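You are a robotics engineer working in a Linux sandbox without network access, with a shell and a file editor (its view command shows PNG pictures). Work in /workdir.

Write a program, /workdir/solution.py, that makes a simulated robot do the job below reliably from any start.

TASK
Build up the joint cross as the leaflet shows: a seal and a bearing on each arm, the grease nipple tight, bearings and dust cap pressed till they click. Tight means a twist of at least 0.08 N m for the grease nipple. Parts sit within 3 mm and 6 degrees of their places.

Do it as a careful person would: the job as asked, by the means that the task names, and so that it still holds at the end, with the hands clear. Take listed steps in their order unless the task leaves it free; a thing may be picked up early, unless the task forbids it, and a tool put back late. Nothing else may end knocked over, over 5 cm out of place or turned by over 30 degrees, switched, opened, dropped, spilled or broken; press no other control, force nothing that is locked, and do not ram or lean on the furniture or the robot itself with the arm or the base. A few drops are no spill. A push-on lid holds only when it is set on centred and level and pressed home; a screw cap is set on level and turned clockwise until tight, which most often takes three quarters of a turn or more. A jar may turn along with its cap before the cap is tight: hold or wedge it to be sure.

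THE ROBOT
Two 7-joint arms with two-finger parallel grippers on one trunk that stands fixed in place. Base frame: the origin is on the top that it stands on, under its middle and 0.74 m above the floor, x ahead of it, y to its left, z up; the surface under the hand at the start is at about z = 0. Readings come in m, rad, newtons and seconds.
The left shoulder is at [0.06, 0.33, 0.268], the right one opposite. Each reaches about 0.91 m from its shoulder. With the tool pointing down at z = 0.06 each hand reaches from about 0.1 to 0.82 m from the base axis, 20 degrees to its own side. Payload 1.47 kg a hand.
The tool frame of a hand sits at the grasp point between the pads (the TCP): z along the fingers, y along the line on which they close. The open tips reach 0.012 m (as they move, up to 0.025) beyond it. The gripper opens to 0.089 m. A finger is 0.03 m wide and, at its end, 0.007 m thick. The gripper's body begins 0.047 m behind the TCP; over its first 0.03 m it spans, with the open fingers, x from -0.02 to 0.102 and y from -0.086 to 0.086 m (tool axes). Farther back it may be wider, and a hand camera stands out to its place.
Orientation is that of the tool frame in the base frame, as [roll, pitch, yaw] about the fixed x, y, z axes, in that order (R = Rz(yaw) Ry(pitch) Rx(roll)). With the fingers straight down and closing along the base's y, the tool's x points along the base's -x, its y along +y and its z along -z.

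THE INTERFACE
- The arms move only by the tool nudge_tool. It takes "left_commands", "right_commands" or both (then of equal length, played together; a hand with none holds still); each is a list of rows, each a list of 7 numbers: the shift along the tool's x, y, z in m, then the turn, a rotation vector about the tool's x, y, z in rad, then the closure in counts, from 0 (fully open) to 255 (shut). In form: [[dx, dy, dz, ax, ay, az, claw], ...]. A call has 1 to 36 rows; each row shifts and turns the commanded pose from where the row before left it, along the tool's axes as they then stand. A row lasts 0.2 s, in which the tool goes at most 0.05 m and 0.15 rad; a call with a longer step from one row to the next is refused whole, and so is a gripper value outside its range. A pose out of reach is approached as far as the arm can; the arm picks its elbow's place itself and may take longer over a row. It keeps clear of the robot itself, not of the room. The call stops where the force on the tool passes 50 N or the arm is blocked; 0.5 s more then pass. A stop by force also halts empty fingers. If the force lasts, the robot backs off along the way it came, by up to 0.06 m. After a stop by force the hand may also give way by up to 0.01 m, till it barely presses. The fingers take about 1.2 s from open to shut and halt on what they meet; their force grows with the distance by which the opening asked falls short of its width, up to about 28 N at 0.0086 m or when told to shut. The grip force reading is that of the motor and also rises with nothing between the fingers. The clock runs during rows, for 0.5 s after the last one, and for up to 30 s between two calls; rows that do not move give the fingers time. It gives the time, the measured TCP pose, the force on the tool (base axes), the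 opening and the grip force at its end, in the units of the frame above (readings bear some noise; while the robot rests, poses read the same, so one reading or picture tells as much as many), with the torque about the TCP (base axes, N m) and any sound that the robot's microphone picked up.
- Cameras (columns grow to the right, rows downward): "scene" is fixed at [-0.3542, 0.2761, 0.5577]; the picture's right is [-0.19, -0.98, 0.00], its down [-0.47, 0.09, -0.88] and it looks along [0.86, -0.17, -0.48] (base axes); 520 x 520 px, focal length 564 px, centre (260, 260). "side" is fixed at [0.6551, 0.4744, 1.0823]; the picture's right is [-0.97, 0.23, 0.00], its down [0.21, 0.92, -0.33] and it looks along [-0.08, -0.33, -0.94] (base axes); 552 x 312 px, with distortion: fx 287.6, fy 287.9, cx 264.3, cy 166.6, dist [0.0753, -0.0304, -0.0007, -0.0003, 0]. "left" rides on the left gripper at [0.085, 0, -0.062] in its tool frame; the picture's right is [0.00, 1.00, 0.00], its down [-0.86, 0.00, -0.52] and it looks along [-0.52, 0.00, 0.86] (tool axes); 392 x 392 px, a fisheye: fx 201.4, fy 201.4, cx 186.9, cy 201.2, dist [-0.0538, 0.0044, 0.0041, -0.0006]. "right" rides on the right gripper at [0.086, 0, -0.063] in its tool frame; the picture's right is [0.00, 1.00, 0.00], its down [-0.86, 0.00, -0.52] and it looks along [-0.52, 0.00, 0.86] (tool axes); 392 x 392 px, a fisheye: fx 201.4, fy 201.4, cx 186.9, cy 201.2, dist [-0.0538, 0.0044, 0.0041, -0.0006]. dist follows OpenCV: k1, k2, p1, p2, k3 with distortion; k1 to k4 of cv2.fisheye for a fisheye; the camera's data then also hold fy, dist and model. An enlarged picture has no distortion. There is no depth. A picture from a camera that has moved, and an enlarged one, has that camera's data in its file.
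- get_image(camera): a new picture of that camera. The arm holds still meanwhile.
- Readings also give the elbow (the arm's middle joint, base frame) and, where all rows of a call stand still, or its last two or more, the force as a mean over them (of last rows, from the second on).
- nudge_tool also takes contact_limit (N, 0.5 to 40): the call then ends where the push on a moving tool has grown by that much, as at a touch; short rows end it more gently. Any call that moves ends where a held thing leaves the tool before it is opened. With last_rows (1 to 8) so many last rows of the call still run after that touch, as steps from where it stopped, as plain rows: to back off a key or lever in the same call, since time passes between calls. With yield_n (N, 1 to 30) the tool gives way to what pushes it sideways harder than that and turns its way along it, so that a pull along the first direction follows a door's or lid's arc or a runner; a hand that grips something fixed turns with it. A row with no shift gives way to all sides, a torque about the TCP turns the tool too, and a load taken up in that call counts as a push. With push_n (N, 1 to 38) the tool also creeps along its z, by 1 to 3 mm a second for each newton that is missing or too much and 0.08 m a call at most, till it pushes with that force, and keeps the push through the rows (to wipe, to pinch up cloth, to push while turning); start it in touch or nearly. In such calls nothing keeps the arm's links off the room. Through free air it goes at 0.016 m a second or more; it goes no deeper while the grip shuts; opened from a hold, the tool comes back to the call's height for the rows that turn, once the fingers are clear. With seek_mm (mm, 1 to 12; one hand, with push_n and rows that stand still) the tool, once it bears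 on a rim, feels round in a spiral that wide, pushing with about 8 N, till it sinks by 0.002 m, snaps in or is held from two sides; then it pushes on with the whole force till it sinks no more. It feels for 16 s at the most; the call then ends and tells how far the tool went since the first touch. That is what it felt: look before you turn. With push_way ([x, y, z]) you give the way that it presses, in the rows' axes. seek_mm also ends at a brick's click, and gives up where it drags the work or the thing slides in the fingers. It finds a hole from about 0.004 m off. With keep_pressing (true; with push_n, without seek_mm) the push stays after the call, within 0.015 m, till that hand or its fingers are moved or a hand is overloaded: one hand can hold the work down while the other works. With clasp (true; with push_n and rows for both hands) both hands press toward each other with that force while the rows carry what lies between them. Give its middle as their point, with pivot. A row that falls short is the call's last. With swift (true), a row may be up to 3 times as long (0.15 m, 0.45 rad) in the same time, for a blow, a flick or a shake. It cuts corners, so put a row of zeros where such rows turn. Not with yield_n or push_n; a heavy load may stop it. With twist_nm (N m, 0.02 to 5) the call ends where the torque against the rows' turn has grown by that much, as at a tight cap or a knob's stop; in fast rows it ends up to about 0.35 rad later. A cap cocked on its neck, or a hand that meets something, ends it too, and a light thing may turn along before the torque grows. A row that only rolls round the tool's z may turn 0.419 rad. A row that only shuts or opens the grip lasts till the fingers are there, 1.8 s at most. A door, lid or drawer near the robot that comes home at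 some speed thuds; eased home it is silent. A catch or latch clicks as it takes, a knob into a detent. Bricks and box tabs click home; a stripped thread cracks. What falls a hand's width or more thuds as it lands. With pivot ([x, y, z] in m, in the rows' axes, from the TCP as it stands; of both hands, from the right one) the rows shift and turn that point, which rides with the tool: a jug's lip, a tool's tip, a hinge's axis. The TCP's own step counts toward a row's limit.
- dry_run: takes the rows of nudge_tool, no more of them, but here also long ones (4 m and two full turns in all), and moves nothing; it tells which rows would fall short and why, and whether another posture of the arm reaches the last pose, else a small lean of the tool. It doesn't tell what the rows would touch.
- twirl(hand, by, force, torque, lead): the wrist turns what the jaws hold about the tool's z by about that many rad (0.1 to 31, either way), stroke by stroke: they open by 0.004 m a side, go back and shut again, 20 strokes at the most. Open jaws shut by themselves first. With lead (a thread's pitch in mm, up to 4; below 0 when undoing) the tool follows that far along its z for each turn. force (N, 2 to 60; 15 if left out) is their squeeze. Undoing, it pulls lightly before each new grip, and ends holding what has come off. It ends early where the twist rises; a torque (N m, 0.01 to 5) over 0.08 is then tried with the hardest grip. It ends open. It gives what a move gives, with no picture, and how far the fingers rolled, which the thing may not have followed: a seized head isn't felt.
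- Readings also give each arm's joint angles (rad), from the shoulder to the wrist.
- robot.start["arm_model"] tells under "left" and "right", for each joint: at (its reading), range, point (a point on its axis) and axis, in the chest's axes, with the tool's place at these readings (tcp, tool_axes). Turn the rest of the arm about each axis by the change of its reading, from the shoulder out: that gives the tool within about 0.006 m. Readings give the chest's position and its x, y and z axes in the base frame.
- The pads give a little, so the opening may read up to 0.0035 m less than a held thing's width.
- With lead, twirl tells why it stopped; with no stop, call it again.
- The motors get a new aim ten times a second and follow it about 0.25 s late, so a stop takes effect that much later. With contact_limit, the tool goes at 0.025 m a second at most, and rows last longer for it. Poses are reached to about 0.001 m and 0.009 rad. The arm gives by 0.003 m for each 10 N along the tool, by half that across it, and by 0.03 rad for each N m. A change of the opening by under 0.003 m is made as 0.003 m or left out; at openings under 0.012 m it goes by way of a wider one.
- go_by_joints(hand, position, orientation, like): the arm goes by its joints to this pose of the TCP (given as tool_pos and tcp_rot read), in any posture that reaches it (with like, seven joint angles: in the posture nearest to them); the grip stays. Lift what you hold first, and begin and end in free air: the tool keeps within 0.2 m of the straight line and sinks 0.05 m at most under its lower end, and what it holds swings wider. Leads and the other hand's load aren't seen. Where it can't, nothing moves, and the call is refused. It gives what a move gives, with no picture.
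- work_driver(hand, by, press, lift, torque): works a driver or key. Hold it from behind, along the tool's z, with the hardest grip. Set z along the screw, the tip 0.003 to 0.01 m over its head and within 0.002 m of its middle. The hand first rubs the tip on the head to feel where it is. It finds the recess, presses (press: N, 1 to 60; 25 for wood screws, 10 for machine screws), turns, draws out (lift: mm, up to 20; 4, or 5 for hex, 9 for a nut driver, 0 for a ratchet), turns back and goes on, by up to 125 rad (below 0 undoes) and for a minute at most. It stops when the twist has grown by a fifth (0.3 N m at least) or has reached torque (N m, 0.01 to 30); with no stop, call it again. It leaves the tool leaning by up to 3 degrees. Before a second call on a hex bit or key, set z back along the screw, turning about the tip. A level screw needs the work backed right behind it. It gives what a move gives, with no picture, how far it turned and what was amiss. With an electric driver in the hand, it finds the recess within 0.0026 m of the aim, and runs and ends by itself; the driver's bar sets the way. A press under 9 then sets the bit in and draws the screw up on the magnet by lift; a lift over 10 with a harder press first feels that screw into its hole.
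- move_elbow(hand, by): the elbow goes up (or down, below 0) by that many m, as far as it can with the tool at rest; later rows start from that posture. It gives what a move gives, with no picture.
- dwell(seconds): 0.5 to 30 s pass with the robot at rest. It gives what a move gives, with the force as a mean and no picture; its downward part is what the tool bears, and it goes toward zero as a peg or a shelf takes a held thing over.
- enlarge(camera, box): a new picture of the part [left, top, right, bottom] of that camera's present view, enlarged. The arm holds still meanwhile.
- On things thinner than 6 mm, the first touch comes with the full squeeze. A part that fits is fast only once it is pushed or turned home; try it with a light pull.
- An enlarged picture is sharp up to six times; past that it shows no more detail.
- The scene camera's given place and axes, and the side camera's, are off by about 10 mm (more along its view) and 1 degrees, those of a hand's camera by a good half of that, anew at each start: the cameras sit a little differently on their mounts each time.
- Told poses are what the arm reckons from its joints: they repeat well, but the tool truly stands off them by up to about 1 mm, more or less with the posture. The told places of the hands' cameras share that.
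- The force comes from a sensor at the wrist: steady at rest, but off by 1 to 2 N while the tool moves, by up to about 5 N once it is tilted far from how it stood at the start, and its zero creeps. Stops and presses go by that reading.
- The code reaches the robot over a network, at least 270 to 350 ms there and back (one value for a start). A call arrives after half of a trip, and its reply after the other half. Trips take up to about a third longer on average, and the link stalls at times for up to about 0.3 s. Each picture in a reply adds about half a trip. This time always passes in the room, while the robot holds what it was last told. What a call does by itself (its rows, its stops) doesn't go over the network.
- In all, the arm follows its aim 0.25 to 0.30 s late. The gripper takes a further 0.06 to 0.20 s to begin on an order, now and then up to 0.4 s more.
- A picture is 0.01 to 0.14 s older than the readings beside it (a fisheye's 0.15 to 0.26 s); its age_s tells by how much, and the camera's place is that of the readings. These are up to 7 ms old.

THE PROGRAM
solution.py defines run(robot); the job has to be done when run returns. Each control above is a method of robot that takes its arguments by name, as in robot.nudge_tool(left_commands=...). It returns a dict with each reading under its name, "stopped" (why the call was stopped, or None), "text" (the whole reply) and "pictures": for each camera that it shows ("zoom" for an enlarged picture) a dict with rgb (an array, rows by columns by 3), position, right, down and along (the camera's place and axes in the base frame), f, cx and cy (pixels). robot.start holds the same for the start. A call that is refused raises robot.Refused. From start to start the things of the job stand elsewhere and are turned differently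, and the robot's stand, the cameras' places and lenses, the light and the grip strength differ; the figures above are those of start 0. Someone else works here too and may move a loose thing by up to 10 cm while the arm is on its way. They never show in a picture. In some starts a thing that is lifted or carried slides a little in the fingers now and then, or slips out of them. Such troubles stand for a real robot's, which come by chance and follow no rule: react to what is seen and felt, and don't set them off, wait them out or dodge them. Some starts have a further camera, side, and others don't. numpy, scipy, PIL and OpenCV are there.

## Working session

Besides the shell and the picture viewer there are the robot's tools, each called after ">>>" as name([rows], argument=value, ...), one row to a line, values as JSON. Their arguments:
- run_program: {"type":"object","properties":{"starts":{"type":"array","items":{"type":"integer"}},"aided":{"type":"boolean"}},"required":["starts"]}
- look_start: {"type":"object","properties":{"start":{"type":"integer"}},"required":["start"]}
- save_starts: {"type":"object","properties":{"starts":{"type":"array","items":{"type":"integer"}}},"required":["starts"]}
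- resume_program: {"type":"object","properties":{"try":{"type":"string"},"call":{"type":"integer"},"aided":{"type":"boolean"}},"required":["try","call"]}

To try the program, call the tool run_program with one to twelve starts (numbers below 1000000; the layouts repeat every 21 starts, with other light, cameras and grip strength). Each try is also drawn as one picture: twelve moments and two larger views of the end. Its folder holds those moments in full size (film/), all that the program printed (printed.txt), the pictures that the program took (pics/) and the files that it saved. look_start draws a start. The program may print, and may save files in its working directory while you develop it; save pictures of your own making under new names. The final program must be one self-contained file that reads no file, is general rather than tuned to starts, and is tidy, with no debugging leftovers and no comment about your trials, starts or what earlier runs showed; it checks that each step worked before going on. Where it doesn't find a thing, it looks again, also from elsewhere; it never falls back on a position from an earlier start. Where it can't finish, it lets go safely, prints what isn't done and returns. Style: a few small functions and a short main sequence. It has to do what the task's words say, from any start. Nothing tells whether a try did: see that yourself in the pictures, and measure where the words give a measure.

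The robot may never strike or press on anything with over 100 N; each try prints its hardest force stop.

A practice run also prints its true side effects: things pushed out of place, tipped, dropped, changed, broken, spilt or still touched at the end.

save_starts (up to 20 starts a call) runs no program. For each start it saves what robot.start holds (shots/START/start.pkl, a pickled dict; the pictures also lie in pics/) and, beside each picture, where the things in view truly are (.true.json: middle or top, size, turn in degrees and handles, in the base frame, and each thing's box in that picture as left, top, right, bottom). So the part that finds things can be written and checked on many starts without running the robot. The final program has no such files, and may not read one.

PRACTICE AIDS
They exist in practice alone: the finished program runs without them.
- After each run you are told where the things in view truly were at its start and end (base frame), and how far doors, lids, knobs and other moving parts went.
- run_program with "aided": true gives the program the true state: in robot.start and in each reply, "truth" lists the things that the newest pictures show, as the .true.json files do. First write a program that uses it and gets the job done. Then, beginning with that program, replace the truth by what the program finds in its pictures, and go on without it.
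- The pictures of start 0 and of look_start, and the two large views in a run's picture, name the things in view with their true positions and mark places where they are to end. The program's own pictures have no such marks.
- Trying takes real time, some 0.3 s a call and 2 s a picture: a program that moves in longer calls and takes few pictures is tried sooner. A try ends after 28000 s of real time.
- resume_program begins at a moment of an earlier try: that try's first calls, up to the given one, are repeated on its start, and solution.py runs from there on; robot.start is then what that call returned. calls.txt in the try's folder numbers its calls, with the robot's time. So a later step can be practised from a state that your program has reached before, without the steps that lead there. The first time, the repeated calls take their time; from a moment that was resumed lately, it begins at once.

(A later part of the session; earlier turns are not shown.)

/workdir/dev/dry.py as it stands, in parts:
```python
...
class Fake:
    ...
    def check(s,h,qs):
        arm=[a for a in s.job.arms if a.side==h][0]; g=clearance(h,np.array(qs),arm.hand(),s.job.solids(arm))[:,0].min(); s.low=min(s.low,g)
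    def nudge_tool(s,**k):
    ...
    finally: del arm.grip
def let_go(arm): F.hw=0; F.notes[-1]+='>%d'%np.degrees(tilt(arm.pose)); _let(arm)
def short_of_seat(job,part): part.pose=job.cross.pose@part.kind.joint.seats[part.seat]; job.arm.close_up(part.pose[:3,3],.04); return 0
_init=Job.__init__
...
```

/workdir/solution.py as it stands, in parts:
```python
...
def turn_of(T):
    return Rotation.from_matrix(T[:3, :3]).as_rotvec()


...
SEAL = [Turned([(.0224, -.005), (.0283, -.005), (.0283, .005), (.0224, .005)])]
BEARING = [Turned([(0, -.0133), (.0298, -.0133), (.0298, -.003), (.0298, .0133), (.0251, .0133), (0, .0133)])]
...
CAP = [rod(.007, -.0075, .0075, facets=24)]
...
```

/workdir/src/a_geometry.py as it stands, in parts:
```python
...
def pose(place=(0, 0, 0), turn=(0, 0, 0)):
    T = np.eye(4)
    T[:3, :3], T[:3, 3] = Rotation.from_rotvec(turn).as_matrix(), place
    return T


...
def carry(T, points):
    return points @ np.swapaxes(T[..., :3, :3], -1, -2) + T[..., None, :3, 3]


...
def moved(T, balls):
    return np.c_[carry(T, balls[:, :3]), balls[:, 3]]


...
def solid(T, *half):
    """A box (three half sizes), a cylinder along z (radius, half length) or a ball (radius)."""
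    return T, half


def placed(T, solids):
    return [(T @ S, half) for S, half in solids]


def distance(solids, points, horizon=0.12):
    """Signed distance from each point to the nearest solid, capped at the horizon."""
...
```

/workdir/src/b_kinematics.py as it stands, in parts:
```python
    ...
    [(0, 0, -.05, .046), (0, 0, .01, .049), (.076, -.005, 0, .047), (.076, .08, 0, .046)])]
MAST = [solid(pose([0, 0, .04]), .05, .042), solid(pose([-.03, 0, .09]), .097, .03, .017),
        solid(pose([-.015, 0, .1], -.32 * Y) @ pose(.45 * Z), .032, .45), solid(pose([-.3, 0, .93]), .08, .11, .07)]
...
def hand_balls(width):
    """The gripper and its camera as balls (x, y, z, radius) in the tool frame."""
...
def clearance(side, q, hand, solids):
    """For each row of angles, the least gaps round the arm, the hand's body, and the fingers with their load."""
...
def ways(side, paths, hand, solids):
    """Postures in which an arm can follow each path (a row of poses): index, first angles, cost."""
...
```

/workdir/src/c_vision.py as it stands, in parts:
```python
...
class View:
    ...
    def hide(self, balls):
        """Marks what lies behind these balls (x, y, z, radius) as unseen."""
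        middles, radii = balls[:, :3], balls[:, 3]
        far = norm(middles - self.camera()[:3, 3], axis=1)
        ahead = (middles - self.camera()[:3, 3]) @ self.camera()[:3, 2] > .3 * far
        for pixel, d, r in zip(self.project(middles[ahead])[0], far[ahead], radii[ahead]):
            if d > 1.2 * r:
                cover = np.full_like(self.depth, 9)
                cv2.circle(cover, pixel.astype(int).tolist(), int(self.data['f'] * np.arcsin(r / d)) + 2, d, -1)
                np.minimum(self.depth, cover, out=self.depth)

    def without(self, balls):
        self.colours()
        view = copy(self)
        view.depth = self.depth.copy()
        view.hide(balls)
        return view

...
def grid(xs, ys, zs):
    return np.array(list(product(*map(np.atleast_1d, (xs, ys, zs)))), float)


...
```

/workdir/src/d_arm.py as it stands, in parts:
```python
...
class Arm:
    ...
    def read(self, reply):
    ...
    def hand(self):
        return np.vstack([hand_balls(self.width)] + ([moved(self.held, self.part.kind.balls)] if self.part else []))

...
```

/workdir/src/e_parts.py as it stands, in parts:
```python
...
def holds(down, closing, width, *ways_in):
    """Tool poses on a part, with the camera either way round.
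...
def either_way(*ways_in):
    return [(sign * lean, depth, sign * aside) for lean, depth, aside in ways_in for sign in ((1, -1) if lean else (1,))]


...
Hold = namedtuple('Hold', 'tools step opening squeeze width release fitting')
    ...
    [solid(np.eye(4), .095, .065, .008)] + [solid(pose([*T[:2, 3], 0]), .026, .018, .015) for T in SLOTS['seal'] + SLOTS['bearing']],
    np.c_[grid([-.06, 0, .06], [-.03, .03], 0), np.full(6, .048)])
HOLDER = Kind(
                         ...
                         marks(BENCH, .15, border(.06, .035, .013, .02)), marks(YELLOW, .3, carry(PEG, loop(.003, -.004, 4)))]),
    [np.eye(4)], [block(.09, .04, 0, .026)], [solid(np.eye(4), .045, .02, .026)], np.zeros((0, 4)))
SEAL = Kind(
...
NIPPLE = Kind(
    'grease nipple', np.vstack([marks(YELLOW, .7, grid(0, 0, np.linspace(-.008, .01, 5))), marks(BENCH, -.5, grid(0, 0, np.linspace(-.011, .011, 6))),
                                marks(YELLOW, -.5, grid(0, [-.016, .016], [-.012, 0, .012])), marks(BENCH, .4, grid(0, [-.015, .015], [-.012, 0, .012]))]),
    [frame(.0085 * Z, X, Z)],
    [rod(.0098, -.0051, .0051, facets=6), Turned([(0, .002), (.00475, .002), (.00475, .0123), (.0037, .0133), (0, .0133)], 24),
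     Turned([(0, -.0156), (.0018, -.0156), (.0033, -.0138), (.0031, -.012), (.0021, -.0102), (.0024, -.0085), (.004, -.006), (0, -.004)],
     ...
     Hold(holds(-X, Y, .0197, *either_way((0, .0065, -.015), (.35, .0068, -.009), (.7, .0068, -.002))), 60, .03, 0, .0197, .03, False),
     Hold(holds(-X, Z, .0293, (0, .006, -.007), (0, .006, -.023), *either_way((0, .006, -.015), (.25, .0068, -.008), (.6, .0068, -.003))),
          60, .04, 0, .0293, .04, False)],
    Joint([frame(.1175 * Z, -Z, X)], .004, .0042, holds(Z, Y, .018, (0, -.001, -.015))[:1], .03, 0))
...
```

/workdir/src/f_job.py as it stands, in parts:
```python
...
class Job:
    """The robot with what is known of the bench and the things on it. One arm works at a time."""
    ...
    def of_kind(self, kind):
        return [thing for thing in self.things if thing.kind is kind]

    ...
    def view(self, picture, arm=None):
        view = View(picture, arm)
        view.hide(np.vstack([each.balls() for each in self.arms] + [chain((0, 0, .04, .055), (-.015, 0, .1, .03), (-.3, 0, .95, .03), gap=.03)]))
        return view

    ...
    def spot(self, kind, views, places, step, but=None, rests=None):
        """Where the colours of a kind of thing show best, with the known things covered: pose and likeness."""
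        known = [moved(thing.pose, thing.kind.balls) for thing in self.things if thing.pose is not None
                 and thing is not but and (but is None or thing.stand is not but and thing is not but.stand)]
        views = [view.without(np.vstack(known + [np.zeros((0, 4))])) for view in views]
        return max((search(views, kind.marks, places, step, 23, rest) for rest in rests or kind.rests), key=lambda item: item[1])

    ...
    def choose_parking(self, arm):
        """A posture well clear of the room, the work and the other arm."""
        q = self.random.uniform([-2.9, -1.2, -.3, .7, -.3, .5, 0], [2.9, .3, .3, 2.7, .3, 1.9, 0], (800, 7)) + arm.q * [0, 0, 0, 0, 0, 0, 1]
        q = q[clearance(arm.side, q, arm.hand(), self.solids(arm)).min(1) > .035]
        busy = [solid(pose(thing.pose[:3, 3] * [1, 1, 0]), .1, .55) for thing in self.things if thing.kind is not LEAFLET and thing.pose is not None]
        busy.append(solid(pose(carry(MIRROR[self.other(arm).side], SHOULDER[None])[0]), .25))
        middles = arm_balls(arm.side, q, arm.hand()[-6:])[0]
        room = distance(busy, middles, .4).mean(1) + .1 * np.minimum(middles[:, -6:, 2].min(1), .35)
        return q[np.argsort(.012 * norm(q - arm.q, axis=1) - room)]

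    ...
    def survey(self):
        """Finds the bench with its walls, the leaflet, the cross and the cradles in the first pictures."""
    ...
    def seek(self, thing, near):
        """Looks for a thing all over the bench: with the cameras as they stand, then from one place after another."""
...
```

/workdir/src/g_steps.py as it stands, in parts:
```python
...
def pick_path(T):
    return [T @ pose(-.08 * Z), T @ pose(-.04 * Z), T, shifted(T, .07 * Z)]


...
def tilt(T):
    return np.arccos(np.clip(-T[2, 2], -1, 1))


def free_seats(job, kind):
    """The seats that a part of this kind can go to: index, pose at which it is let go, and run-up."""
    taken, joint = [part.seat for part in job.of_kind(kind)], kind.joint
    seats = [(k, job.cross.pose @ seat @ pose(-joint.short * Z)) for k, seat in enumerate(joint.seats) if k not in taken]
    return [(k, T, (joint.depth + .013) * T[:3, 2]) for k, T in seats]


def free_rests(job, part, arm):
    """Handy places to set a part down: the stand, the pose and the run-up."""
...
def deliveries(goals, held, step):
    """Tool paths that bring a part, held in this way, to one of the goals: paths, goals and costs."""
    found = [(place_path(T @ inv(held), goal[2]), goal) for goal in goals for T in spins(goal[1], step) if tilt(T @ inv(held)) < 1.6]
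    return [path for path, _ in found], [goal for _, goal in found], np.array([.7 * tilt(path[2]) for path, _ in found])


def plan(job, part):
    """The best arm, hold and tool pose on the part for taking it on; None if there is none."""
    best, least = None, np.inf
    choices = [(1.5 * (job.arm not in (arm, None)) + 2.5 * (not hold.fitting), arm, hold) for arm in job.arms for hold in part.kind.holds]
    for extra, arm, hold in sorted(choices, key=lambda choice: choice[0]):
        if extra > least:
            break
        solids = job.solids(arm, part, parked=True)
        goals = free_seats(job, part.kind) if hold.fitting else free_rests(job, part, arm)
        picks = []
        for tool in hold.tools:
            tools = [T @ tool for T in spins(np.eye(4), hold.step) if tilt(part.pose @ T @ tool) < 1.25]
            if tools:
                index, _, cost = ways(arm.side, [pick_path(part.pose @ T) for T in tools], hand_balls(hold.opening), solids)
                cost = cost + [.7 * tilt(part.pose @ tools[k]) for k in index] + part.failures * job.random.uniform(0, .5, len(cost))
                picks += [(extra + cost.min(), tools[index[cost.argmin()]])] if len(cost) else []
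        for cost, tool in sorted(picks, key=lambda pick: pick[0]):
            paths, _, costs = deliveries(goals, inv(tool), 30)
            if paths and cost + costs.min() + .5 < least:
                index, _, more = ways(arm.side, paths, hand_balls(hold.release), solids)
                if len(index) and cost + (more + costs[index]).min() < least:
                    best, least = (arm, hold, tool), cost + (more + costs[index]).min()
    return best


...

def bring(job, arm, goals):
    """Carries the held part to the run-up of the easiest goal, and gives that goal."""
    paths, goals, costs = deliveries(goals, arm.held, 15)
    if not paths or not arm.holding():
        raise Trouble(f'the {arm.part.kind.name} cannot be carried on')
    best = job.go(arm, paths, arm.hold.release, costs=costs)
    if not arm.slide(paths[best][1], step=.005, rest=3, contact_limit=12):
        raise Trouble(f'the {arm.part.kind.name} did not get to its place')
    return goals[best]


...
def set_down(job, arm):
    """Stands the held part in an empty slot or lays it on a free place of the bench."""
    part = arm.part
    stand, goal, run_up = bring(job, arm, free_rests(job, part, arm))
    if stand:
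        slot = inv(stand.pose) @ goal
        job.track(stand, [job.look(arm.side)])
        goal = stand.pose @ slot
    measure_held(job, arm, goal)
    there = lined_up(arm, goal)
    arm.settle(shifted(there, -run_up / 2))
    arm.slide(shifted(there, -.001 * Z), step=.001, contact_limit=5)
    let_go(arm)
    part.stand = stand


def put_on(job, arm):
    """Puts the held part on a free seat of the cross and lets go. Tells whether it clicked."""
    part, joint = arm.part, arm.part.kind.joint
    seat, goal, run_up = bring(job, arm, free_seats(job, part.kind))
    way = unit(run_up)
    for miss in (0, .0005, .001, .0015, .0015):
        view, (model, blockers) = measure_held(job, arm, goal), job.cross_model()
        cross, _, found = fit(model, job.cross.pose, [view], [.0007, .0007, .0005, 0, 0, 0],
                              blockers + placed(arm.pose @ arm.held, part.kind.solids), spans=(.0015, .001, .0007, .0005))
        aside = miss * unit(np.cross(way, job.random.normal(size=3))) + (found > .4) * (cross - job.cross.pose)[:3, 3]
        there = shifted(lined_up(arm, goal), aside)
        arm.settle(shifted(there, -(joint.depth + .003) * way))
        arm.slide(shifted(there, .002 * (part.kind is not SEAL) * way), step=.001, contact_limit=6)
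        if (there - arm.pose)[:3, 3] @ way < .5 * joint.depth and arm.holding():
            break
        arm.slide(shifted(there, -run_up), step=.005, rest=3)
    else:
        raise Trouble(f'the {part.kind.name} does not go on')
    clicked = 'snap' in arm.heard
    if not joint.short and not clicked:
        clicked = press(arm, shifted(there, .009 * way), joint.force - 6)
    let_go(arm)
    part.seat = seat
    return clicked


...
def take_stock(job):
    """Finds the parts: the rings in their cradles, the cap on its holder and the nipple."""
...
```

```bash
cd /workdir/dev; sed -i "1s/.*/exec(open('\/workdir\/dev\/lib.py').read())/" dry.py; sed -i "s/s.low=min(s.low,g)/s.low=min(s.low,g) if s.calls>3 else 9/" dry.py; export OMP_NUM_THREADS=1 OPENBLAS_NUM_THREADS=1; timeout 500 python dry.py 0 2>&1 | tail -20 & timeout 500 python dry.py 4 2>&1 | tail; wait
```

```text
no hand can get at the grease nipple
no hand can get at the grease nipple
no hand can get at the grease nipple
no hand can get at the grease nipple
no hand can get at the grease nipple
Stopped: no hand can get at the grease nipple
Not done: 1 x grease nipple
Not done: 1 x dust cap
0 t8 calls 148 low 0.043 Ls0/0>0 Ls0/0>0 Ls0/0>0 Ls0/0>0 Lb0/0>0 Lb0/0>0 Lb0/15>15 Lb0/15>0
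the grease nipple could not be taken up
the grease nipple could not be taken up
the grease nipple could not be taken up
the grease nipple could not be taken up
the grease nipple could not be taken up
Stopped: the grease nipple could not be taken up
Not done: 1 x grease nipple
Not done: 1 x dust cap
4 t26 calls 535 low 0.030 Rs0/0>0 Rs0/0>0 Rs0/0>0 Rs0/0>29 Rb0/0>0 Rb0/0>0 Rb0/0>0 Rb0/0>29 Rg2/34>4 Rg2/4>4 Rg2/4>4 Rg2/4>4 Rg2/4>4 Rg2/4>4 Rg2/4>4 Rg2/4>4 Rg2/4>4 Rg2/4>4 Rg2/4>4 Rg2/4>4 Rg2/4>4 Rg2/4>4 Rg2/4>4 Rg2/4>4 Rg2/4>4 Rg2/4>4 Rg2/4>4 Rg2/4>4 Rg2/4>4 Rg2/4>4 Rg2/4>4 Rg2/4>4 Rg2/4>4 Rg2/4>4 Rg2/4>4 Rg2/4>4 Rg2/4>4 Rg2/4>4
```

```bash
cd /workdir/dev; cat > d1.py <<'E'
exec(open('dry.py').read().split("if __name__")[0])
S=int(sys.argv[1]); F=Fake(S); job=Job(F); job.survey(); take_stock(job)
part=job.of_kind(NIPPLE)[0]; job.seek(part,job.cross.pose[:3,3]); arm=job.arm
solids=job.solids(arm,part,parked=True)
for hold in NIPPLE.holds:
  for tool in hold.tools:
    path=np.array(pick_path(part.pose@tool)); hand=hand_balls(hold.opening); m=carry(path,hand[:,:3]); g=np.minimum(distance(solids,m),m[...,2])-hand[:,3]
    print(g.min(1),len(ways(arm.side,[path],hand,solids)[0]),round(tilt(path[0]),2))
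hold=NIPPLE.holds[0]; paths,_,c=deliveries(free_seats(job,NIPPLE),inv(hold.tools[0]),30); hand=hand_balls(hold.release);m=carry(np.array(paths),hand[:,:3]); g=np.minimum(distance(solids,m),m[...,2])-hand[:,3]
print(g.min(2)[:3],ways(arm.side,paths,hand,solids)[2])
E
python d1.py 0; python d1.py 4 | tail -5; grep -n "def run" -A25 e6.py | cut -c1-260
```

```text
[ 0.0122 -0.0097 -0.0255  0.0152] 0 0.1
[ 0.0431  0.0102 -0.0122  0.0336] 0 0.0
[ 0.0349 -0.0035 -0.0236  0.0263] 0 0.0
[ 0.0158  0.0028 -0.012   0.0358] 0 0.35
[-0.0054 -0.0171 -0.0263 -0.0026] 0 0.35
[ 0.0309  0.0146 -0.0126  0.0405] 0 0.35
[ 0.0521  0.0146 -0.0126  0.0405] 0 0.35
[-0.0193 -0.0213 -0.0403  0.0212] 0 0.7
[-0.0223 -0.0333 -0.0403 -0.0183] 0 0.7
[-0.0072  0.0053 -0.0118  0.0292] 0 0.7
[ 0.035   0.008  -0.0118  0.0403] 0 0.7
[ 0.0266  0.0031 -0.0145  0.0214] 0 0.0
[ 0.0266  0.0031 -0.0145  0.0214] 0 0.0
[ 0.0238  0.0063 -0.0045  0.019 ] 0 0.0
[ 0.0238  0.0063 -0.0045  0.019 ] 0 0.0
[ 0.0252  0.0078 -0.0068  0.02  ] 0 0.0
[ 0.0252  0.0078 -0.0068  0.02  ] 0 0.0
[ 0.0207  0.0042 -0.0116  0.0196] 0 0.25
[ 0.0207  0.0042 -0.0116  0.0196] 0 0.25
[ 0.0324  0.0044 -0.0049  0.0223] 0 0.25
[ 0.0324  0.0044 -0.0049  0.0223] 0 0.25
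[ 0.0091 -0.0028 -0.0114  0.0142] 0 0.6
[ 0.0091 -0.0028 -0.0114  0.0142] 0 0.6
[ 0.0315 -0.0042 -0.0095  0.0257] 0 0.6
[ 0.0315 -0.0042 -0.0095  0.0257] 0 0.6
[[0.074  0.0255 0.0093 0.0286]
 [0.074  0.0255 0.0093 0.0246]
 [0.074  0.0255 0.0093 0.0246]] [0.4713 1.0818 0.3106 0.8646 0.1702 0.7008 0.3097 0.469  0.399  0.8403 0.2483 0.6849 0.1142 0.26   0.4282 0.3573 0.2144 0.0863 0.7194 0.2376 0.4163 0.2429 0.0929 0.2225
 1.0423 0.4338 0.2679 0.1239 0.2598 1.1917 1.7481 1.5907 1.4524 1.5941 1.7569]
[0.0219 0.0164 0.0037 0.0276] 5 0.6
[0.0219 0.0164 0.0037 0.0429] 5 0.6
[[0.074  0.0255 0.0093 0.0286]
 [0.074  0.0255 0.0093 0.0246]
 [0.074  0.0255 0.0093 0.0245]] [0.4317 0.2932 0.1679 0.3223 0.5025 1.0838 0.5049 0.3506 0.8367 0.2147 0.6594 0.3591 0.5261 1.7713 0.5496 0.3843 0.2411 0.3782]
1:def run(robot):
2-    L,R=Arm(robot,'left'),Arm(robot,'right'); W=room0(R); W2=W+[solid(pose([.14,.049,.013],-.087*Z),.045,.02,.013)]
3-    N=np.array([.138,.0175,.0085]); n=heading(np.radians(-11)); side=np.cross(Z,n)
4-    L.grip(.04)
5-    VERB[0]=1
6-    G=[]
7-    for s,pitch,x,roll in product((1,-1),(-.1,0,.1),(-.01,.01),(0,.07,-.07)):
8-        g=frame((0,0,0),-Z*np.cos(pitch)+side*np.sin(pitch),s*side)@pose(turn=roll*X)
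9-        low=carry(g,np.array([[a,b,tip_reach(.029)] for a in (-.015,.015) for b in (-.025,.025)]))[:,2].min()
10-        g=shifted(g,Z*(.0015-low)); k=(N[2]-carry(g,np.array([[x,0,0]]))[0,2])/g[2,2]
11-        if k<tip_reach(.029)-.003: G.append(shifted(g,N-carry(g,np.array([[x,0,k]]))[0]))
12-    p=go(L,[[shifted(g,.07*Z),g] for g in G],W2)
13-    L.settle(p[0]); L.slide(p[1],step=.01,contact_limit=8); zoom(L,N,.04); L.grip(0); zoom(L,N,.04); L.slide(p[0]); zoom(L,N+.07*Z,.04); tr(L,'nipple')
14-    VERB[0]=0
15-    D=np.array([.27,.2,.0085]); g=shifted(p[1],D-N); go(L,[[shifted(g,.07*Z),g]],W2); L.slide(g,step=.01,contact_limit=5); L.grip(.04); L.slide(shifted(g,.07*Z)); tr(L,'nipple')
16-    for y,lean in ((0,.1),(1.5,.6),(3,.6),(4.5,.5)):
17-        go(L,[[viewpose(D,.15,y+d,lean)] for d in (0,.3,-.3,.6,-.6)],W2); L.rest(); zoom(L,D,.025,'nipple')
18-    H=np.array([.14,.049,.026])
19-    for y,lean in ((0,.1),(1.2,.7)):
20-        go(L,[[viewpose(H,.17,y+d,lean)] for d in (0,.3,-.3)],W2); L.rest(); zoom(L,H,.06,'holder')
```

```bash
cd /workdir/dev; cat >> d1.py <<'E'
hold=NIPPLE.holds[2]
for tool in hold.tools[2:10]:
    hand=hand_balls(hold.opening); m=carry(part.pose@tool,hand[:,:3]); G=np.array([distance([s],m)-hand[:,3] for s in solids])
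    print([(int(k),hand[G[k].argmin()].round(3).tolist(),G[k].min().round(4)) for k in np.argsort(G.min(1))[:2]])
E
python d1.py 0 | tail -8 | sed 's/np.float64//g'
```

```text
[(1, [0.0, -0.057, -0.07, 0.019], (-0.0045)), (34, [0.009, -0.026, 0.005, 0.006], (0.0012))]
[(1, [0.0, 0.057, -0.07, 0.019], (-0.0045)), (34, [-0.009, 0.026, 0.005, 0.006], (0.0012))]
[(34, [0.009, -0.026, 0.005, 0.006], (-0.0068)), (1, [0.0, -0.057, -0.07, 0.019], (-0.003))]
[(34, [-0.009, 0.026, 0.005, 0.006], (-0.0068)), (1, [0.0, 0.057, -0.07, 0.019], (-0.003))]
[(34, [0.012, -0.024, 0.02, 0.004], (-0.0116)), (1, [0.0, -0.057, -0.07, 0.019], (-0.0062))]
[(34, [-0.012, 0.024, 0.02, 0.004], (-0.0116)), (1, [0.0, 0.057, -0.07, 0.019], (-0.0062))]
[(34, [0.009, -0.026, 0.005, 0.006], (-0.0049)), (35, [0.0, -0.034, -0.019, 0.018], (0.0006))]
[(34, [-0.009, 0.026, 0.005, 0.006], (-0.0049)), (35, [0.0, 0.034, -0.019, 0.018], (0.0006))]
```

```bash
cd /workdir; python - <<'E'
s=open('src/e_parts.py').read()
s=s.replace('''     Hold(holds(-X, Z, .0293, (0, .006, -.007), (0, .006, -.023), *either_way((0, .006, -.015), (.25, .0068, -.008), (.6, .0068, -.003))),
          60, .04, 0, .0293, .04, False)],''','''     Hold([pose(turn=rock * Y) @ T for rock in (0, .09, -.09) for T in holds(
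         -X, Z, .0293, (0, .005, -.005), (0, .005, -.025), *either_way((0, .005, -.015), (.25, .006, -.006), (.6, .006, -.002)))],
         60, .04, 0, .0293, .04, False)],''')
open('src/e_parts.py','w').write(s)
s=open('src/b_kinematics.py').read()
s=s.replace("solid(pose([-.03, 0, .09]), .097, .03, .017)","solid(pose([-.03, 0, .09]), .093, .027, .013)")
open('src/b_kinematics.py','w').write(s)
s=open('src/g_steps.py').read()
s=s.replace("paths, _, costs = deliveries(goals, inv(tool), 30)","paths, _, costs = deliveries(goals, inv(tool), 30 if hold.fitting else hold.step)")
s=s.replace("paths, goals, costs = deliveries(goals, arm.held, 15)","paths, goals, costs = deliveries(goals, arm.held, 15 if arm.hold.fitting and goals[0][2][2] * 0 == 0 else arm.hold.step)")
s=s.replace("15 if arm.hold.fitting and goals[0][2][2] * 0 == 0 else arm.hold.step","step").replace("def bring(job, arm, goals):","def bring(job, arm, goals, step):")
s=s.replace("bring(job, arm, free_rests(job, part, arm))","bring(job, arm, free_rests(job, part, arm), arm.hold.step)").replace("bring(job, arm, free_seats(job, part.kind))","bring(job, arm, free_seats(job, part.kind), 15)")
s=s.replace('''    let_go(arm)
    part.stand = stand''','''    let_go(arm)
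    part.pose, part.stand = goal, stand''')
open('src/g_steps.py','w').write(s)
E
cd dev; export OMP_NUM_THREADS=1 OPENBLAS_NUM_THREADS=1; (timeout 570 python dry.py 0 1 2 3 4 5 6 7 8 9 > /tmp/a0 2>&1 &  timeout 570 python dry.py 10 11 12 13 14 15 16 17 18 19 > /tmp/a1 2>&1; wait); cat /tmp/a0 /tmp/a1 | uniq -c | cut -c5-260
```

```text
  1 0 t10 calls 184 low 0.043 Ls0/0>0 Ls0/0>0 Ls0/0>0 Ls0/0>0 Lb0/0>0 Lb0/0>0 Lb0/15>15 Lb0/15>0 Lg2/5>5 Lg0/5>84 twirl36 Ld0/0>0
  3 no hand can get at the bearing
  5 no hand can get at the grease nipple
  1 Stopped: no hand can get at the grease nipple
  1 Not done: 1 x grease nipple
  1 Not done: 1 x dust cap
  1 1 t23 calls 210 low 0.031 Rs0/15>0 Rs0/15>14 Rs0/30>15 Rs0/30>30 Rb0/0>0 Rb0/0>15 Rb0/27>49 Rb0/27>49
  1 2 t13 calls 182 low 0.021 Rs0/0>0 Rs0/0>0 Rs0/0>0 Rs0/0>15 Rb0/0>0 Rb0/0>0 Rb0/0>0 Rb0/0>14 Rg2/34>34 Rg0/5>84 twirl36 Rd0/0>0
  5 the left arm finds no way
  1 Stopped: the left arm finds no way
  1 Not done: 1 x grease nipple
  1 Not done: 1 x dust cap
  1 3 t28 calls 166 low 0.043 Rs0/0>0 Rs0/0>0 Rs0/14>0 Rs0/14>0 Rb0/0>0 Rb0/0>0 Rb0/0>0 Rb0/27>27
  1 4 t10 calls 188 low 0.037 Rs0/0>0 Rs0/0>0 Rs0/0>0 Rs0/0>29 Rb0/0>0 Rb0/0>0 Rb0/0>0 Rb0/0>29 Rg2/34>34 Rg0/5>84 twirl36 Rd0/22>22
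  1 5 t10 calls 175 low 0.043 Ls0/0>0 Ls0/0>0 Ls0/0>0 Ls0/0>0 Lb0/0>0 Lb0/0>0 Lb0/0>0 Lb0/0>0 Lg0/5>84 twirl36 Ld0/0>0
  1 6 t10 calls 175 low 0.043 Rs0/0>0 Rs0/0>0 Rs0/0>0 Rs0/0>0 Rb0/0>0 Rb0/0>0 Rb0/0>0 Rb0/0>0 Rg0/5>84 twirl36 Rd0/0>0
  5 no hand can get at the grease nipple
  1 Stopped: no hand can get at the grease nipple
  1 Not done: 1 x grease nipple
  1 Not done: 1 x dust cap
  1 7 t23 calls 155 low 0.043 Rs0/0>0 Rs0/0>0 Rs0/30>0 Rs0/30>29 Rb0/0>0 Rb0/0>0 Rb0/15>0 Rb0/30>29
  1 8 t15 calls 202 low 0.031 Rs0/0>0 Rs0/0>0 Rs0/0>14 Ls0/0>15 Lb0/0>0 Lb0/0>14 Lb0/0>14 Lb0/22>37 Lg2/14>14 Lg0/5>84 twirl36 Rd0/22>22
  2 no hand can get at the bearing
  1 9 t13 calls 204 low 0.038 Ls0/0>0 Ls0/0>0 Ls0/0>0 Ls0/0>0 Lb0/0>0 Lb0/0>0 Lb0/0>14 Lb0/0>0 Lg2/14>14 Lg0/5>84 twirl36 Ld0/22>22
  1 10 t11 calls 211 low 0.016 Rs0/0>0 Rs0/0>0 Rs0/0>15 Ls0/0>14 Lb0/0>0 Lb0/0>14 Lb0/0>15 Lb0/22>37 Lg1/0>0 Lg0/5>84 twirl36 Rd0/60>60
  1 Traceback (most recent call last):
  1   File "/workdir/dev/dry.py", line 66, in <module>
  1     try: run(F)
  1          ~~~^^^
  1   File "/workdir/src/g_steps.py", line 327, in run
  1     job.survey()
  1     ~~~~~~~~~~^^
  1   File "/workdir/src/f_job.py", line 169, in survey
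  1     arm.parking = self.choose_parking(arm)[0]
  1                   ~~~~~~~~~~~~~~~~~~~~~~~~^^^
  1 IndexError: index 0 is out of bounds for axis 0 with size 0
  1 11 t4 calls 0 low 9.000 
  2 no hand can get at the seal
  1 12 t12 calls 239 low 0.030 Ls0/15>0 Ls0/30>30 Ls0/15>45 Rs0/30>29 Rb0/0>0 Rb0/0>0 Rb0/0>30 Rb0/0>30 Rg0/5>84 twirl36 Rd0/0>0
  1 13 t11 calls 199 low 0.038 Rs0/0>0 Rs0/0>0 Rs0/0>14 Rs0/0>44 Rb0/0>0 Rb0/0>0 Rb0/0>14 Rb0/22>22 Rg1/20>20 Rg0/5>84 twirl36 Rd0/22>22
  2 no hand can get at the bearing
  1 14 t12 calls 212 low 0.039 Rs0/15 OUT OUT OUT OUT>0 Rs0/15>0 Rs0/0 OUT OUT OUT OUT>14 Rs0/0>15 Rb0/22 OUT>27 Rb0/0>0 Rb0/22>27 Rb0/0>30 Rg0/5>84 twirl36 Rd0/0>0
  1 15 t10 calls 175 low 0.032 Ls0/0>0 Ls0/0>0 Ls0/30>0 Ls0/0>0 Lb0/0>0 Lb0/0>0 Lb0/15>14 Lb0/15>0 Lg0/5>84 twirl36 Ld0/22>22
  1 16 t10 calls 187 low 0.043 Rs0/15>0 Rs0/15>0 Rs0/0>0 Rs0/0>30 Rb0/0>0 Rb0/0>15 Rb0/0>0 Rb0/0>29 Rg2/14>14 Rg0/5>84 twirl36 Rd0/0>0
  1 17 t11 calls 173 low 0.043 Ls0/0>0 Ls0/0>0 Ls0/0>0 Ls0/0>0 Lb0/0>0 Lb0/0>0 Lb0/0>15 Lb0/0>0 Lg0/5>84 twirl36 Ld0/22>22
  2 no hand can get at the bearing
  1 18 t14 calls 204 low 0.041 Ls0/0>0 Ls0/0>0 Ls0/0>15 Ls0/0>0 Rb0/14>0 Rb0/0>0 Rb0/0>0 Rb0/0>0 Rg0/5>84 twirl36 Rd0/22>22
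  1 19 t11 calls 186 low 0.037 Rs0/15>0 Rs0/0>0 Rs0/0>15 Rs0/14>29 Rb0/22>22 Rb0/0>0 Rb0/0>30 Rb0/0>30 Rg0/5>84 twirl36 Rd0/22>22
```

```bash
cd /workdir; python - <<'E'
s=open('src/e_parts.py').read()
s=s.replace("    np.c_[grid([-.06, 0, .06], [-.03, .03], 0), np.full(6, .048)])","    np.zeros((0, 4)))")
open('src/e_parts.py','w').write(s)
s=open('src/c_vision.py').read()
s=s.replace("+ 2, d, -1)","+ 2, d - r, -1)")
open('src/c_vision.py','w').write(s)
s=open('src/f_job.py').read()
a=s.index("        known = [moved("); b=s.index("        return max((search")
s=s[:a]+'''        others = [thing for thing in self.things if thing.pose is not None and thing is not but]
        cover = [moved(thing.pose, thing.kind.balls) for thing in others if but is None or thing.stand is not but]
        views = [view.without(np.vstack(cover + [np.zeros((0, 4))])) for view in views]
        places = places[distance([item for thing in others if thing.kind is kind for item in placed(thing.pose, kind.solids)], places) > .02]
'''+s[b:]
s=s.replace('''        q = q[clearance(arm.side, q, arm.hand(), self.solids(arm)).min(1) > .035]
''','''        gap = np.minimum(clearance(arm.side, q, arm.hand(), self.solids(arm)).min(1), .04)
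''').replace("- room)]","- room - 10 * gap)]")
open('src/f_job.py','w').write(s)
E
cd dev; export OMP_NUM_THREADS=1 OPENBLAS_NUM_THREADS=1; (timeout 570 python dry.py 0 1 2 3 4 5 6 7 8 9 > /tmp/a0 2>&1 &  timeout 570 python dry.py 10 11 12 13 14 15 16 17 18 19 > /tmp/a1 2>&1; wait); cat /tmp/a0 /tmp/a1 | grep -v "Not done\|Stopped"| uniq -c | cut -c5-260
```

```text
  1 0 t11 calls 188 low 0.043 Ls0/0>0 Ls0/0>0 Ls0/15>0 Ls0/30>0 Lb0/0>0 Lb0/15>0 Lb0/15>14 Lb0/37>22 Lg2/5>5 Lg0/5>84 twirl36 Ld0/0>0
  2 no hand can get at the seal
  4 the seal could not be taken up
  1 1 t22 calls 437 low 0.030 Ls0/15>0 Ls0/30>15 Ls1/45>45 Ls0/14>0 Ls1/45>45 Ls1/45>45 Ls1/45>45 Ls1/45>45 Ls1/45>45 Ls1/45>45 Ls1/45>45 Ls1/45>45 Ls1/45>45 Ls1/45>45 Ls1/45>45 Ls1/45>45 Ls1/45>45 Ls1/45>45 Ls1/45>45 Ls1/45>45 Ls1/45>45 Ls1/45>45 Ls1/47>4
  1 2 t14 calls 182 low 0.021 Rs0/0>0 Rs0/0>0 Rs0/30>0 Rs0/45 OUT>14 Rb0/0>0 Rb0/0>0 Rb0/14>0 Rb0/30>14 Rg2/34>34 Rg0/5>84 twirl36 Rd0/0>0
  5 the left arm finds no way
  1 3 t29 calls 172 low 0.043 Rs0/0>0 Rs0/14>0 Rs0/30>0 Ls0/0>0 Lb0/0>0 Lb0/0>0 Lb0/0>14 Lb0/22>27
  1 4 t18 calls 197 low 0.039 Rs0/0>0 Rs0/0>0 Rs0/15>0 Rs0/30>29 Rb0/0>0 Rb0/0>0 Rb0/0>0 Rb0/15>30 Rg2/34>34 Rg0/5>84 twirl36 Rd0/22>22
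  1 5 t10 calls 195 low 0.043 Ls0/0>0 Ls0/0>0 Ls0/15>0 Ls0/45>0 Lb0/0>0 Lb0/0>0 Lb0/15>0 Lb1/30>0 Lb0/0>0 Lg0/5>84 twirl36 Ld0/0>0
  1 6 t10 calls 181 low 0.043 Rs0/0>0 Rs0/0>0 Rs0/0>0 Rs0/0>14 Rb0/0>0 Rb0/0>0 Rb0/0>0 Rb0/15>0 Rg0/5>84 twirl36 Rd0/0>0
  5 no hand can get at the grease nipple
  1 7 t16 calls 152 low 0.038 Rs0/0>0 Rs0/0>0 Rs0/0>0 Rs0/30>29 Rb0/0>0 Rb0/0>0 Rb0/0>0 Rb0/30>29
  1 8 t16 calls 212 low 0.032 Rs0/0>0 Rs0/0>0 Rs0/0>14 Ls0/15>14 Lb0/0>0 Lb0/0>14 Lb0/15>14 Rb0/0>14 Rg2/14>14 Rg0/5>84 twirl36 Rd0/22>22
  1 9 t12 calls 204 low 0.038 Ls0/0>0 Ls0/0>0 Ls0/15>0 Ls0/45>0 Lb0/0>0 Lb0/0>0 Lb0/27>27 Lb1/59>0 Lb0/0>0 Lg2/14>14 Lg0/5>84 twirl36 Ld0/22>22
  1 10 t16 calls 219 low 0.017 Rs0/0>0 Rs0/0>0 Rs0/0>14 Ls0/0>14 Lb0/0>0 Lb0/0>14 Lb0/27>27 Lb0/37>27 Lg1/0>0 Lg0/5>84 twirl36 Rd0/60>60
  1 11 t13 calls 175 low 0.042 Rs0/0>0 Rs0/0>0 Rs0/0>15 Rs0/15>29 Rb0/45>45 Rb0/0>0 Rb0/0>0 Rb0/0>14 Rg0/5>84 twirl36 Rd0/42>42
  1 12 t11 calls 189 low 0.042 Rs0/15>0 Rs0/0>0 Rs0/15>15 Rs0/30>14 Rb0/0>0 Rb0/0>0 Rb0/0>30 Rb0/0>30 Rg0/5>84 twirl36 Rd0/0>0
  1 13 t11 calls 193 low 0.038 Rs0/0>0 Rs0/0>0 Rs0/0>14 Rs0/0>44 Rb0/0>0 Rb0/0>0 Rb0/0>15 Rb0/22>22 Rg1/20>20 Rg0/5>84 twirl36 Rd0/22>22
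  1 14 t11 calls 187 low 0.039 Rs0/15>0 Rs0/0 OUT OUT OUT OUT>0 Rs0/0>14 Rs0/0>15 Rb0/27>27 Rb0/0>0 Rb0/0>30 Rb0/0>29 Rg0/5>84 twirl36 Rd0/0>0
  1 Traceback (most recent call last):
  1   File "/workdir/dev/dry.py", line 66, in <module>
  1     try: run(F)
  1          ~~~^^^
  1   File "/workdir/src/g_steps.py", line 328, in run
  1     take_stock(job)
  1     ~~~~~~~~~~^^^^^
  1   File "/workdir/src/g_steps.py", line 297, in take_stock
  1     job.seek(cradle, middle)
  1     ~~~~~~~~^^^^^^^^^^^^^^^^
  1   File "/workdir/dev/dry.py", line 44, in _seek
  1     def _seek(job,thing,near): job.watch(job.arm,near,.42,shun=[job.arm.pose]); thing.pose=true_pose(S,thing.kind)
  1                                                                                            ~~~~~~~~~^^^^^^^^^^^^^^
  1   File "/workdir/dev/dry.py", line 40, in true_pose
  1     return frame([*t['centre'][:2],{'seal':.037,'bearing':.0378,'grease nipple':.0085}[kind.name]],heading(a-np.pi/2),Z)
  1                                    ~~~~~~~~~~~~~~~~~~~~~~~~~~~~~~~~~~~~~~~~~~~~~~~~~~~^^^^^^^^^^^
  1 KeyError: 'cradle'
  1 15 t5 calls 15 low 0.043 
  1 16 t11 calls 197 low 0.043 Rs0/15>0 Rs0/0>0 Rs0/0>0 Rs0/0>30 Rb0/0>0 Rb0/0>14 Rb0/0>0 Rb0/0>30 Rg2/14>14 Rg0/5>84 twirl36 Rd0/0>0
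  1 17 t12 calls 187 low 0.043 Ls0/0>0 Ls0/0>0 Ls0/15>0 Ls0/30>0 Lb0/0>0 Lb0/0>0 Lb0/15>0 Lb1/45>0 Lb0/0>14 Lg0/5>84 twirl36 Ld0/22>22
  1 18 t14 calls 207 low 0.043 Ls0/0>0 Ls0/0>0 Ls0/15>0 Ls0/30>0 Lb0/0>0 Lb0/14>0 Lb0/15>14 Lb1/30>0 Lb0/0>0 Lg2/14>14 Lg0/5>84 twirl36 Ld0/0>0
  1 19 t11 calls 188 low 0.037 Rs0/15>0 Rs0/0>0 Rs0/0>14 Rs0/14>29 Rb0/22>22 Rb0/0>0 Rb0/0>30 Rb0/0>29 Rg0/5>84 twirl36 Rd0/22>22
```

```bash
cd /workdir; cat > dev/wrap.py <<'E'


# ---- development logging
import pickle, time, sys
np.set_printoptions(precision=4, suppress=True, linewidth=200)
_LOG, _T, _TRUTH = [], [0], [[]]
def _pack(v): return dict(data=v.data, tool=v.tool if v.arm else None, mount=v.arm.mount if v.arm else None, fingers=v.fingers, depth=v.depth.astype('f2') if v.depth.min() < 9 else None)
def _name(model): return next((k.name for k in (SEAL, BEARING, NIPPLE, CAP) if k.model is model), 'cross')
def _err(name, T):
    c = [t for t in _TRUTH[0] if name in t['name'] and 'cradle' not in t['name'] and 'holder' not in t['name']]
    if not c: return ''
    t = min(c, key=lambda t: norm(t['centre'] - T[:3, 3])); return 'truth-fit %s' % (1000 * (t['centre'] - T[:3, 3])).round(1)
_fit, _best, _depth = fit, best_fit, [0]
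def _note(model, T, views, slack, blockers, axes, R, found, k):
    print('   #%d %s %s found %.2f at %s moved %s turn %s %s' % (len(_LOG), sys._getframe(2).f_code.co_name, _name(model), found, R[:3, 3], (1000 * (R - T)[:3, 3] @ axes[:3, :3]).round(1), (turn_of(R @ inv(T)) @ axes[:3, :3]).round(3), _err(_name(model), R)))
    _LOG.append(dict(name=_name(model), T=T, views=[_pack(v) for v in views], slack=slack, blockers=blockers, axes=axes, R=R, found=found, k=k))
def fit(model, T, views, slack, blockers=(), axes=np.eye(4), **k):
    r = _fit(model, T, views, slack, blockers, axes, **k)
    if not _depth[0]:
        _note(model, T, views, slack, blockers, axes, r[0], r[2], k)
        if 'mount_slack' in k: print('   mount', (views[0].arm.mount @ r[1])[:3, 3], turn_of(views[0].arm.mount @ r[1]))
    return r
def best_fit(model, guesses, views, slack, blockers, axes=np.eye(4)):
    _depth[0] = 1; r = _best(model, guesses, views, slack, blockers, axes); _depth[0] = 0
    _note(model, guesses[0], views, slack, blockers, axes, r[0], r[1], {}); return r
_spot = Job.spot
def _sp(job, kind, views, places, *a, **k):
    r = _spot(job, kind, views, places, *a, **k); print('   spot', kind.name, '%.2f' % r[1], r[0][:3, 3].round(3), 'x', r[0][:3, 0].round(2), 'z', r[0][:3, 2].round(2)); return r
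Job.spot = _sp
class _Spy:
    def __init__(s, r): s.r, s.start, s.Refused, s.n = r, r.start, r.Refused, 0
    def __getattr__(s, name):
        def call(**k):
            s.n += 1
            try: r = getattr(s.r, name)(**k)
            except s.r.Refused as e: print('   REFUSED', s.n, name, str(e)[:150], np.round(k.get('like', 0), 2)); raise
            _T[0] = r.get('t', _T[0]); _TRUTH[0] = r.get('truth', _TRUTH[0])
            extra = {a: b for a, b in r.items() if a not in ('stopped', 'text', 't', 'truth', 'pictures') and not a.startswith(('left_', 'right_', 'chest', 'stopped in', 'stops so'))}
            side = k.get('hand') or ('left' if 'left_commands' in k else 'right')
            if r.get('stopped') or extra or 'contact_limit' in k and k['contact_limit'] != 12 and 'V' in _OPT:
                print('   call', s.n, name, (r.get('stopped') or '')[:60], str(extra or '')[:150], 'p', np.array(r[side + '_tool_pos']), 'F', r[side + '_wrist_force'], 'w', r[side + '_grip_width'])
            if name == 'go_by_joints':
                d = np.abs(np.array(r[side + '_joint angles']) - k['like']).max()
                if d > .25: print('   posture off', s.n, np.round(k['like'], 2), r[side + '_joint angles'])
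            _N[0] = s.n
            return r
        return call
_N, _OPT = [0], 'V'
def _trace(name, fmt):
    f = globals()[name]
    def g(*a):
        print('[%d t%.0f] %s %s' % (_N[0], _T[0], name, fmt(*a))); return f(*a)
    globals()[name] = g
_trace('take', lambda arm, part, hold, tool: '%s %s hold %d tilt %d' % (arm.side, part.kind.name, [h is hold for h in part.kind.holds].index(True), np.degrees(tilt(part.pose @ tool))))
_trace('put_on', lambda job, arm: 'w %.4f' % arm.width); _trace('set_down', lambda job, arm: 'w %.4f' % arm.width)
_trace('push_home', lambda job, part: ''); _trace('screw_tight', lambda job, part: ''); _trace('mount', lambda job, part: '==== ' + part.kind.name); _trace('recover', lambda job: '!!!!')
_run = run
def run(robot):
    t = time.process_time()
    try: _run(_Spy(robot))
    except Exception:
        import traceback; print(traceback.format_exc())
    finally:
        pickle.dump(_LOG, open('log.pkl', 'wb')); print('END calls', _N[0], 't', _T[0], 'cpu', round(time.process_time() - t), '\n' * 1500)
E
cat > dev/mk.sh <<'E'
# mk.sh [dev]: builds solution.py, with logging if 'dev'
cat /workdir/src/[a-x]_*.py > /workdir/solution.py
[ -n "$1" ] && cat /workdir/dev/wrap.py >> /workdir/solution.py
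true
E
sh dev/mk.sh dev; wc solution.py
```

```text
 1308  8939 68635 solution.py
```

>>> run_program(starts=[6], aided=true)

```text
start 6: the program ran to its end; ended at 15 s after 6 calls; force stops 0; side effects: none; picture: runs/015_start6/film.png
truly, at the start (base frame, m): red seal middle [0.169, -0.115, 0.037], turned -45.0 degrees; red seal middle [0.24, -0.185, 0.037], turned -45.0 degrees; red seal middle [0.07, 0.155, 0.037], turned -61.0 degrees; red seal middle [0.118, 0.068, 0.037], turned -61.0 degrees; needle bearing middle [0.221, -0.061, 0.038], turned -45.0 degrees; needle bearing middle [0.292, -0.131, 0.038], turned -45.0 degrees; needle bearing middle [0.135, 0.191, 0.038], turned -61.0 degrees; needle bearing middle [0.184, 0.104, 0.038], turned -61.0 degrees; grease nipple middle [0.572, -0.343, 0.009], turned -141.0 degrees; yellow dust cap middle [0.558, -0.484, 0.034], turned 32.0 degrees; leaflet middle [0.502, -0.024, 0.133], turned -49.0 degrees; bearing cradle middle [0.232, -0.121, 0.008], turned -45.0 degrees; bearing cradle middle [0.129, 0.131, 0.008], turned -61.0 degrees
truly, at the end (base frame, m): red seal middle [0.169, -0.115, 0.037], turned -45.0 degrees; red seal middle [0.24, -0.185, 0.037], turned -45.0 degrees; red seal middle [0.07, 0.155, 0.037], turned -61.0 degrees; red seal middle [0.118, 0.068, 0.037], turned -61.0 degrees; needle bearing middle [0.221, -0.061, 0.038], turned -45.0 degrees; needle bearing middle [0.292, -0.131, 0.038], turned -45.0 degrees; needle bearing middle [0.135, 0.191, 0.038], turned -61.0 degrees; needle bearing middle [0.184, 0.104, 0.038], turned -61.0 degrees; grease nipple middle [0.572, -0.343, 0.009], turned -141.0 degrees; yellow dust cap middle [0.558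, -0.484, 0.034], turned 32.0 degrees; bearing cradle middle [0.232, -0.121, 0.008], turned -45.0 degrees; leaflet middle [0.502, -0.024, 0.133], turned -49.0 degrees; nipple holder middle [0.545, -0.463, 0.017], turned -58.0 degrees
s(norm(carry(MIRROR[arm.side], SHOULDER[None]) - middle) - .5)))
    ~~~~~~~~~~^^^^^^^^^^^^^^^^^^^^^^^^^^^^^^^^^^^^^^^^^^^^^^^^^^^^^^^^^^^^^^^^^^^^^^^^^^^^^^^^^^^^^^^^^^^^^^^^^
  File "solution.py", line 836, in engage
    self.calibrate(arm)
    ~~~~~~~~~~~~~~^^^^^
  File "solution.py", line 853, in calibrate
    views.append(arm.close_up(middle, .125))
                 ~~~~~~~~~~~~^^^^^^^^^^^^^^
  File "solution.py", line 537, in close_up
    return View(self.robot.enlarge(camera=self.side, box=box)['pictures']['zoom'], self)
                ~~~~~~~~~~~~~~~~~~^^^^^^^^^^^^^^^^^^^^^^^^^^^
  File "solution.py", line 1285, in call
    print('   call', s.n, name, (r.get('stopped') or '')[:60], str(extra or '')[:150], 'p', np.array(r[side + '_tool_pos']), 'F', r[side + '_wrist_force'], 'w', r[side + '_grip_width'])
                                                                                                     ~^^^^^^^^^^^^^^^^^^^^
KeyError: 'right_tool_pos'

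END calls 5 t 14.0 cpu 6
```

```bash
cd /workdir; sed -i "s/            if r.get('stopped') or extra or 'contact_limit' in k and k\['contact_limit'\] != 12 and 'V' in _OPT:/            if 'camera' not in k and (r.get('stopped') or extra or 'contact_limit' in k and k['contact_limit'] != 12 and 'V' in _OPT):/" dev/wrap.py; sh dev/mk.sh dev; wc -l src/*
```

```text
  103 src/a_geometry.py
  159 src/b_kinematics.py
  232 src/c_vision.py
   92 src/d_arm.py
  127 src/e_parts.py
  193 src/f_job.py
  338 src/g_steps.py
 1244 total
```

>>> run_program(starts=[6], aided=true)

```text
start 6: the program ran to its end; ended at 901 s after 435 calls; force stops 0; side effects: none; picture: runs/016_start6/film.png
truly, at the start (base frame, m): red seal middle [0.169, -0.115, 0.037], turned -45.0 degrees; red seal middle [0.24, -0.185, 0.037], turned -45.0 degrees; red seal middle [0.07, 0.155, 0.037], turned -61.0 degrees; red seal middle [0.118, 0.068, 0.037], turned -61.0 degrees; needle bearing middle [0.221, -0.061, 0.038], turned -45.0 degrees; needle bearing middle [0.292, -0.131, 0.038], turned -45.0 degrees; needle bearing middle [0.135, 0.191, 0.038], turned -61.0 degrees; needle bearing middle [0.184, 0.104, 0.038], turned -61.0 degrees; grease nipple middle [0.572, -0.343, 0.009], turned -141.0 degrees; yellow dust cap middle [0.558, -0.484, 0.034], turned 32.0 degrees; leaflet middle [0.502, -0.024, 0.133], turned -49.0 degrees; bearing cradle middle [0.232, -0.121, 0.008], turned -45.0 degrees; bearing cradle middle [0.129, 0.131, 0.008], turned -61.0 degrees
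truly, at the end (base frame, m): red seal middle [0.414, -0.214, 0.077], turned 0.0 degrees; red seal middle [0.465, -0.265, 0.077], turned -90.0 degrees; red seal middle [0.413, -0.316, 0.077], turned 180.0 degrees; red seal middle [0.363, -0.265, 0.078], turned 90.0 degrees; needle bearing middle [0.414, -0.335, 0.078], turned 180.0 degrees; needle bearing middle [0.484, -0.265, 0.078], turned -90.0 degrees; needle bearing middle [0.414, -0.195, 0.078], turned 0.0 degrees; needle bearing middle [0.344, -0.265, 0.078], turned 90.0 degrees; grease nipple middle [0.572, -0.343, 0.009], turned -141.0 degrees; yellow dust cap middle [0.558, -0.484, 0.034], turned 32.0 degrees
z of": [5.411, -1.396]} p [ 0.4139 -0.3634  0.096 ] F [-1.8, -32.5, 0.1] w 0.0
   call 426 nudge_tool  {"right joints allow a turn about the tool's z of": [5.411, -1.396]} p [ 0.4139 -0.3634  0.096 ] F [-1.9, -30.0, 0.3] w 0.0
   call 427 nudge_tool  {"right joints allow a turn about the tool's z of": [4.887, -1.396]} p [ 0.4143 -0.3634  0.0959] F [-0.6, -10.5, 0.2] w 0.0
   call 428 nudge_tool  {"right joints allow a turn about the tool's z of": [5.585, -1.396]} p [ 0.4156 -0.3603  0.1568] F [-0.1, -0.2, 0.2] w 0.0
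   #71 short_of_seat bearing found 0.91 at [ 0.4137 -0.3342  0.079 ] moved [ 1.  -0.6  2.3] turn [ 0.002  0.003 -0.027] truth-fit [ 0.3 -0.8 -1. ]
the bearing is not home
[429 t887] recover !!!!
   call 431 nudge_tool  {"right joints allow a turn about the tool's z of": [5.585, -2.269]} p [ 0.4152 -0.3608  0.2065] F [-0.2, -0.2, 0.3] w 0.0
Stopped: the bearing is not home
Not done: 2 x bearing
Not done: 1 x grease nipple
Not done: 1 x dust cap
END calls 435 t 900.5 cpu 25
```

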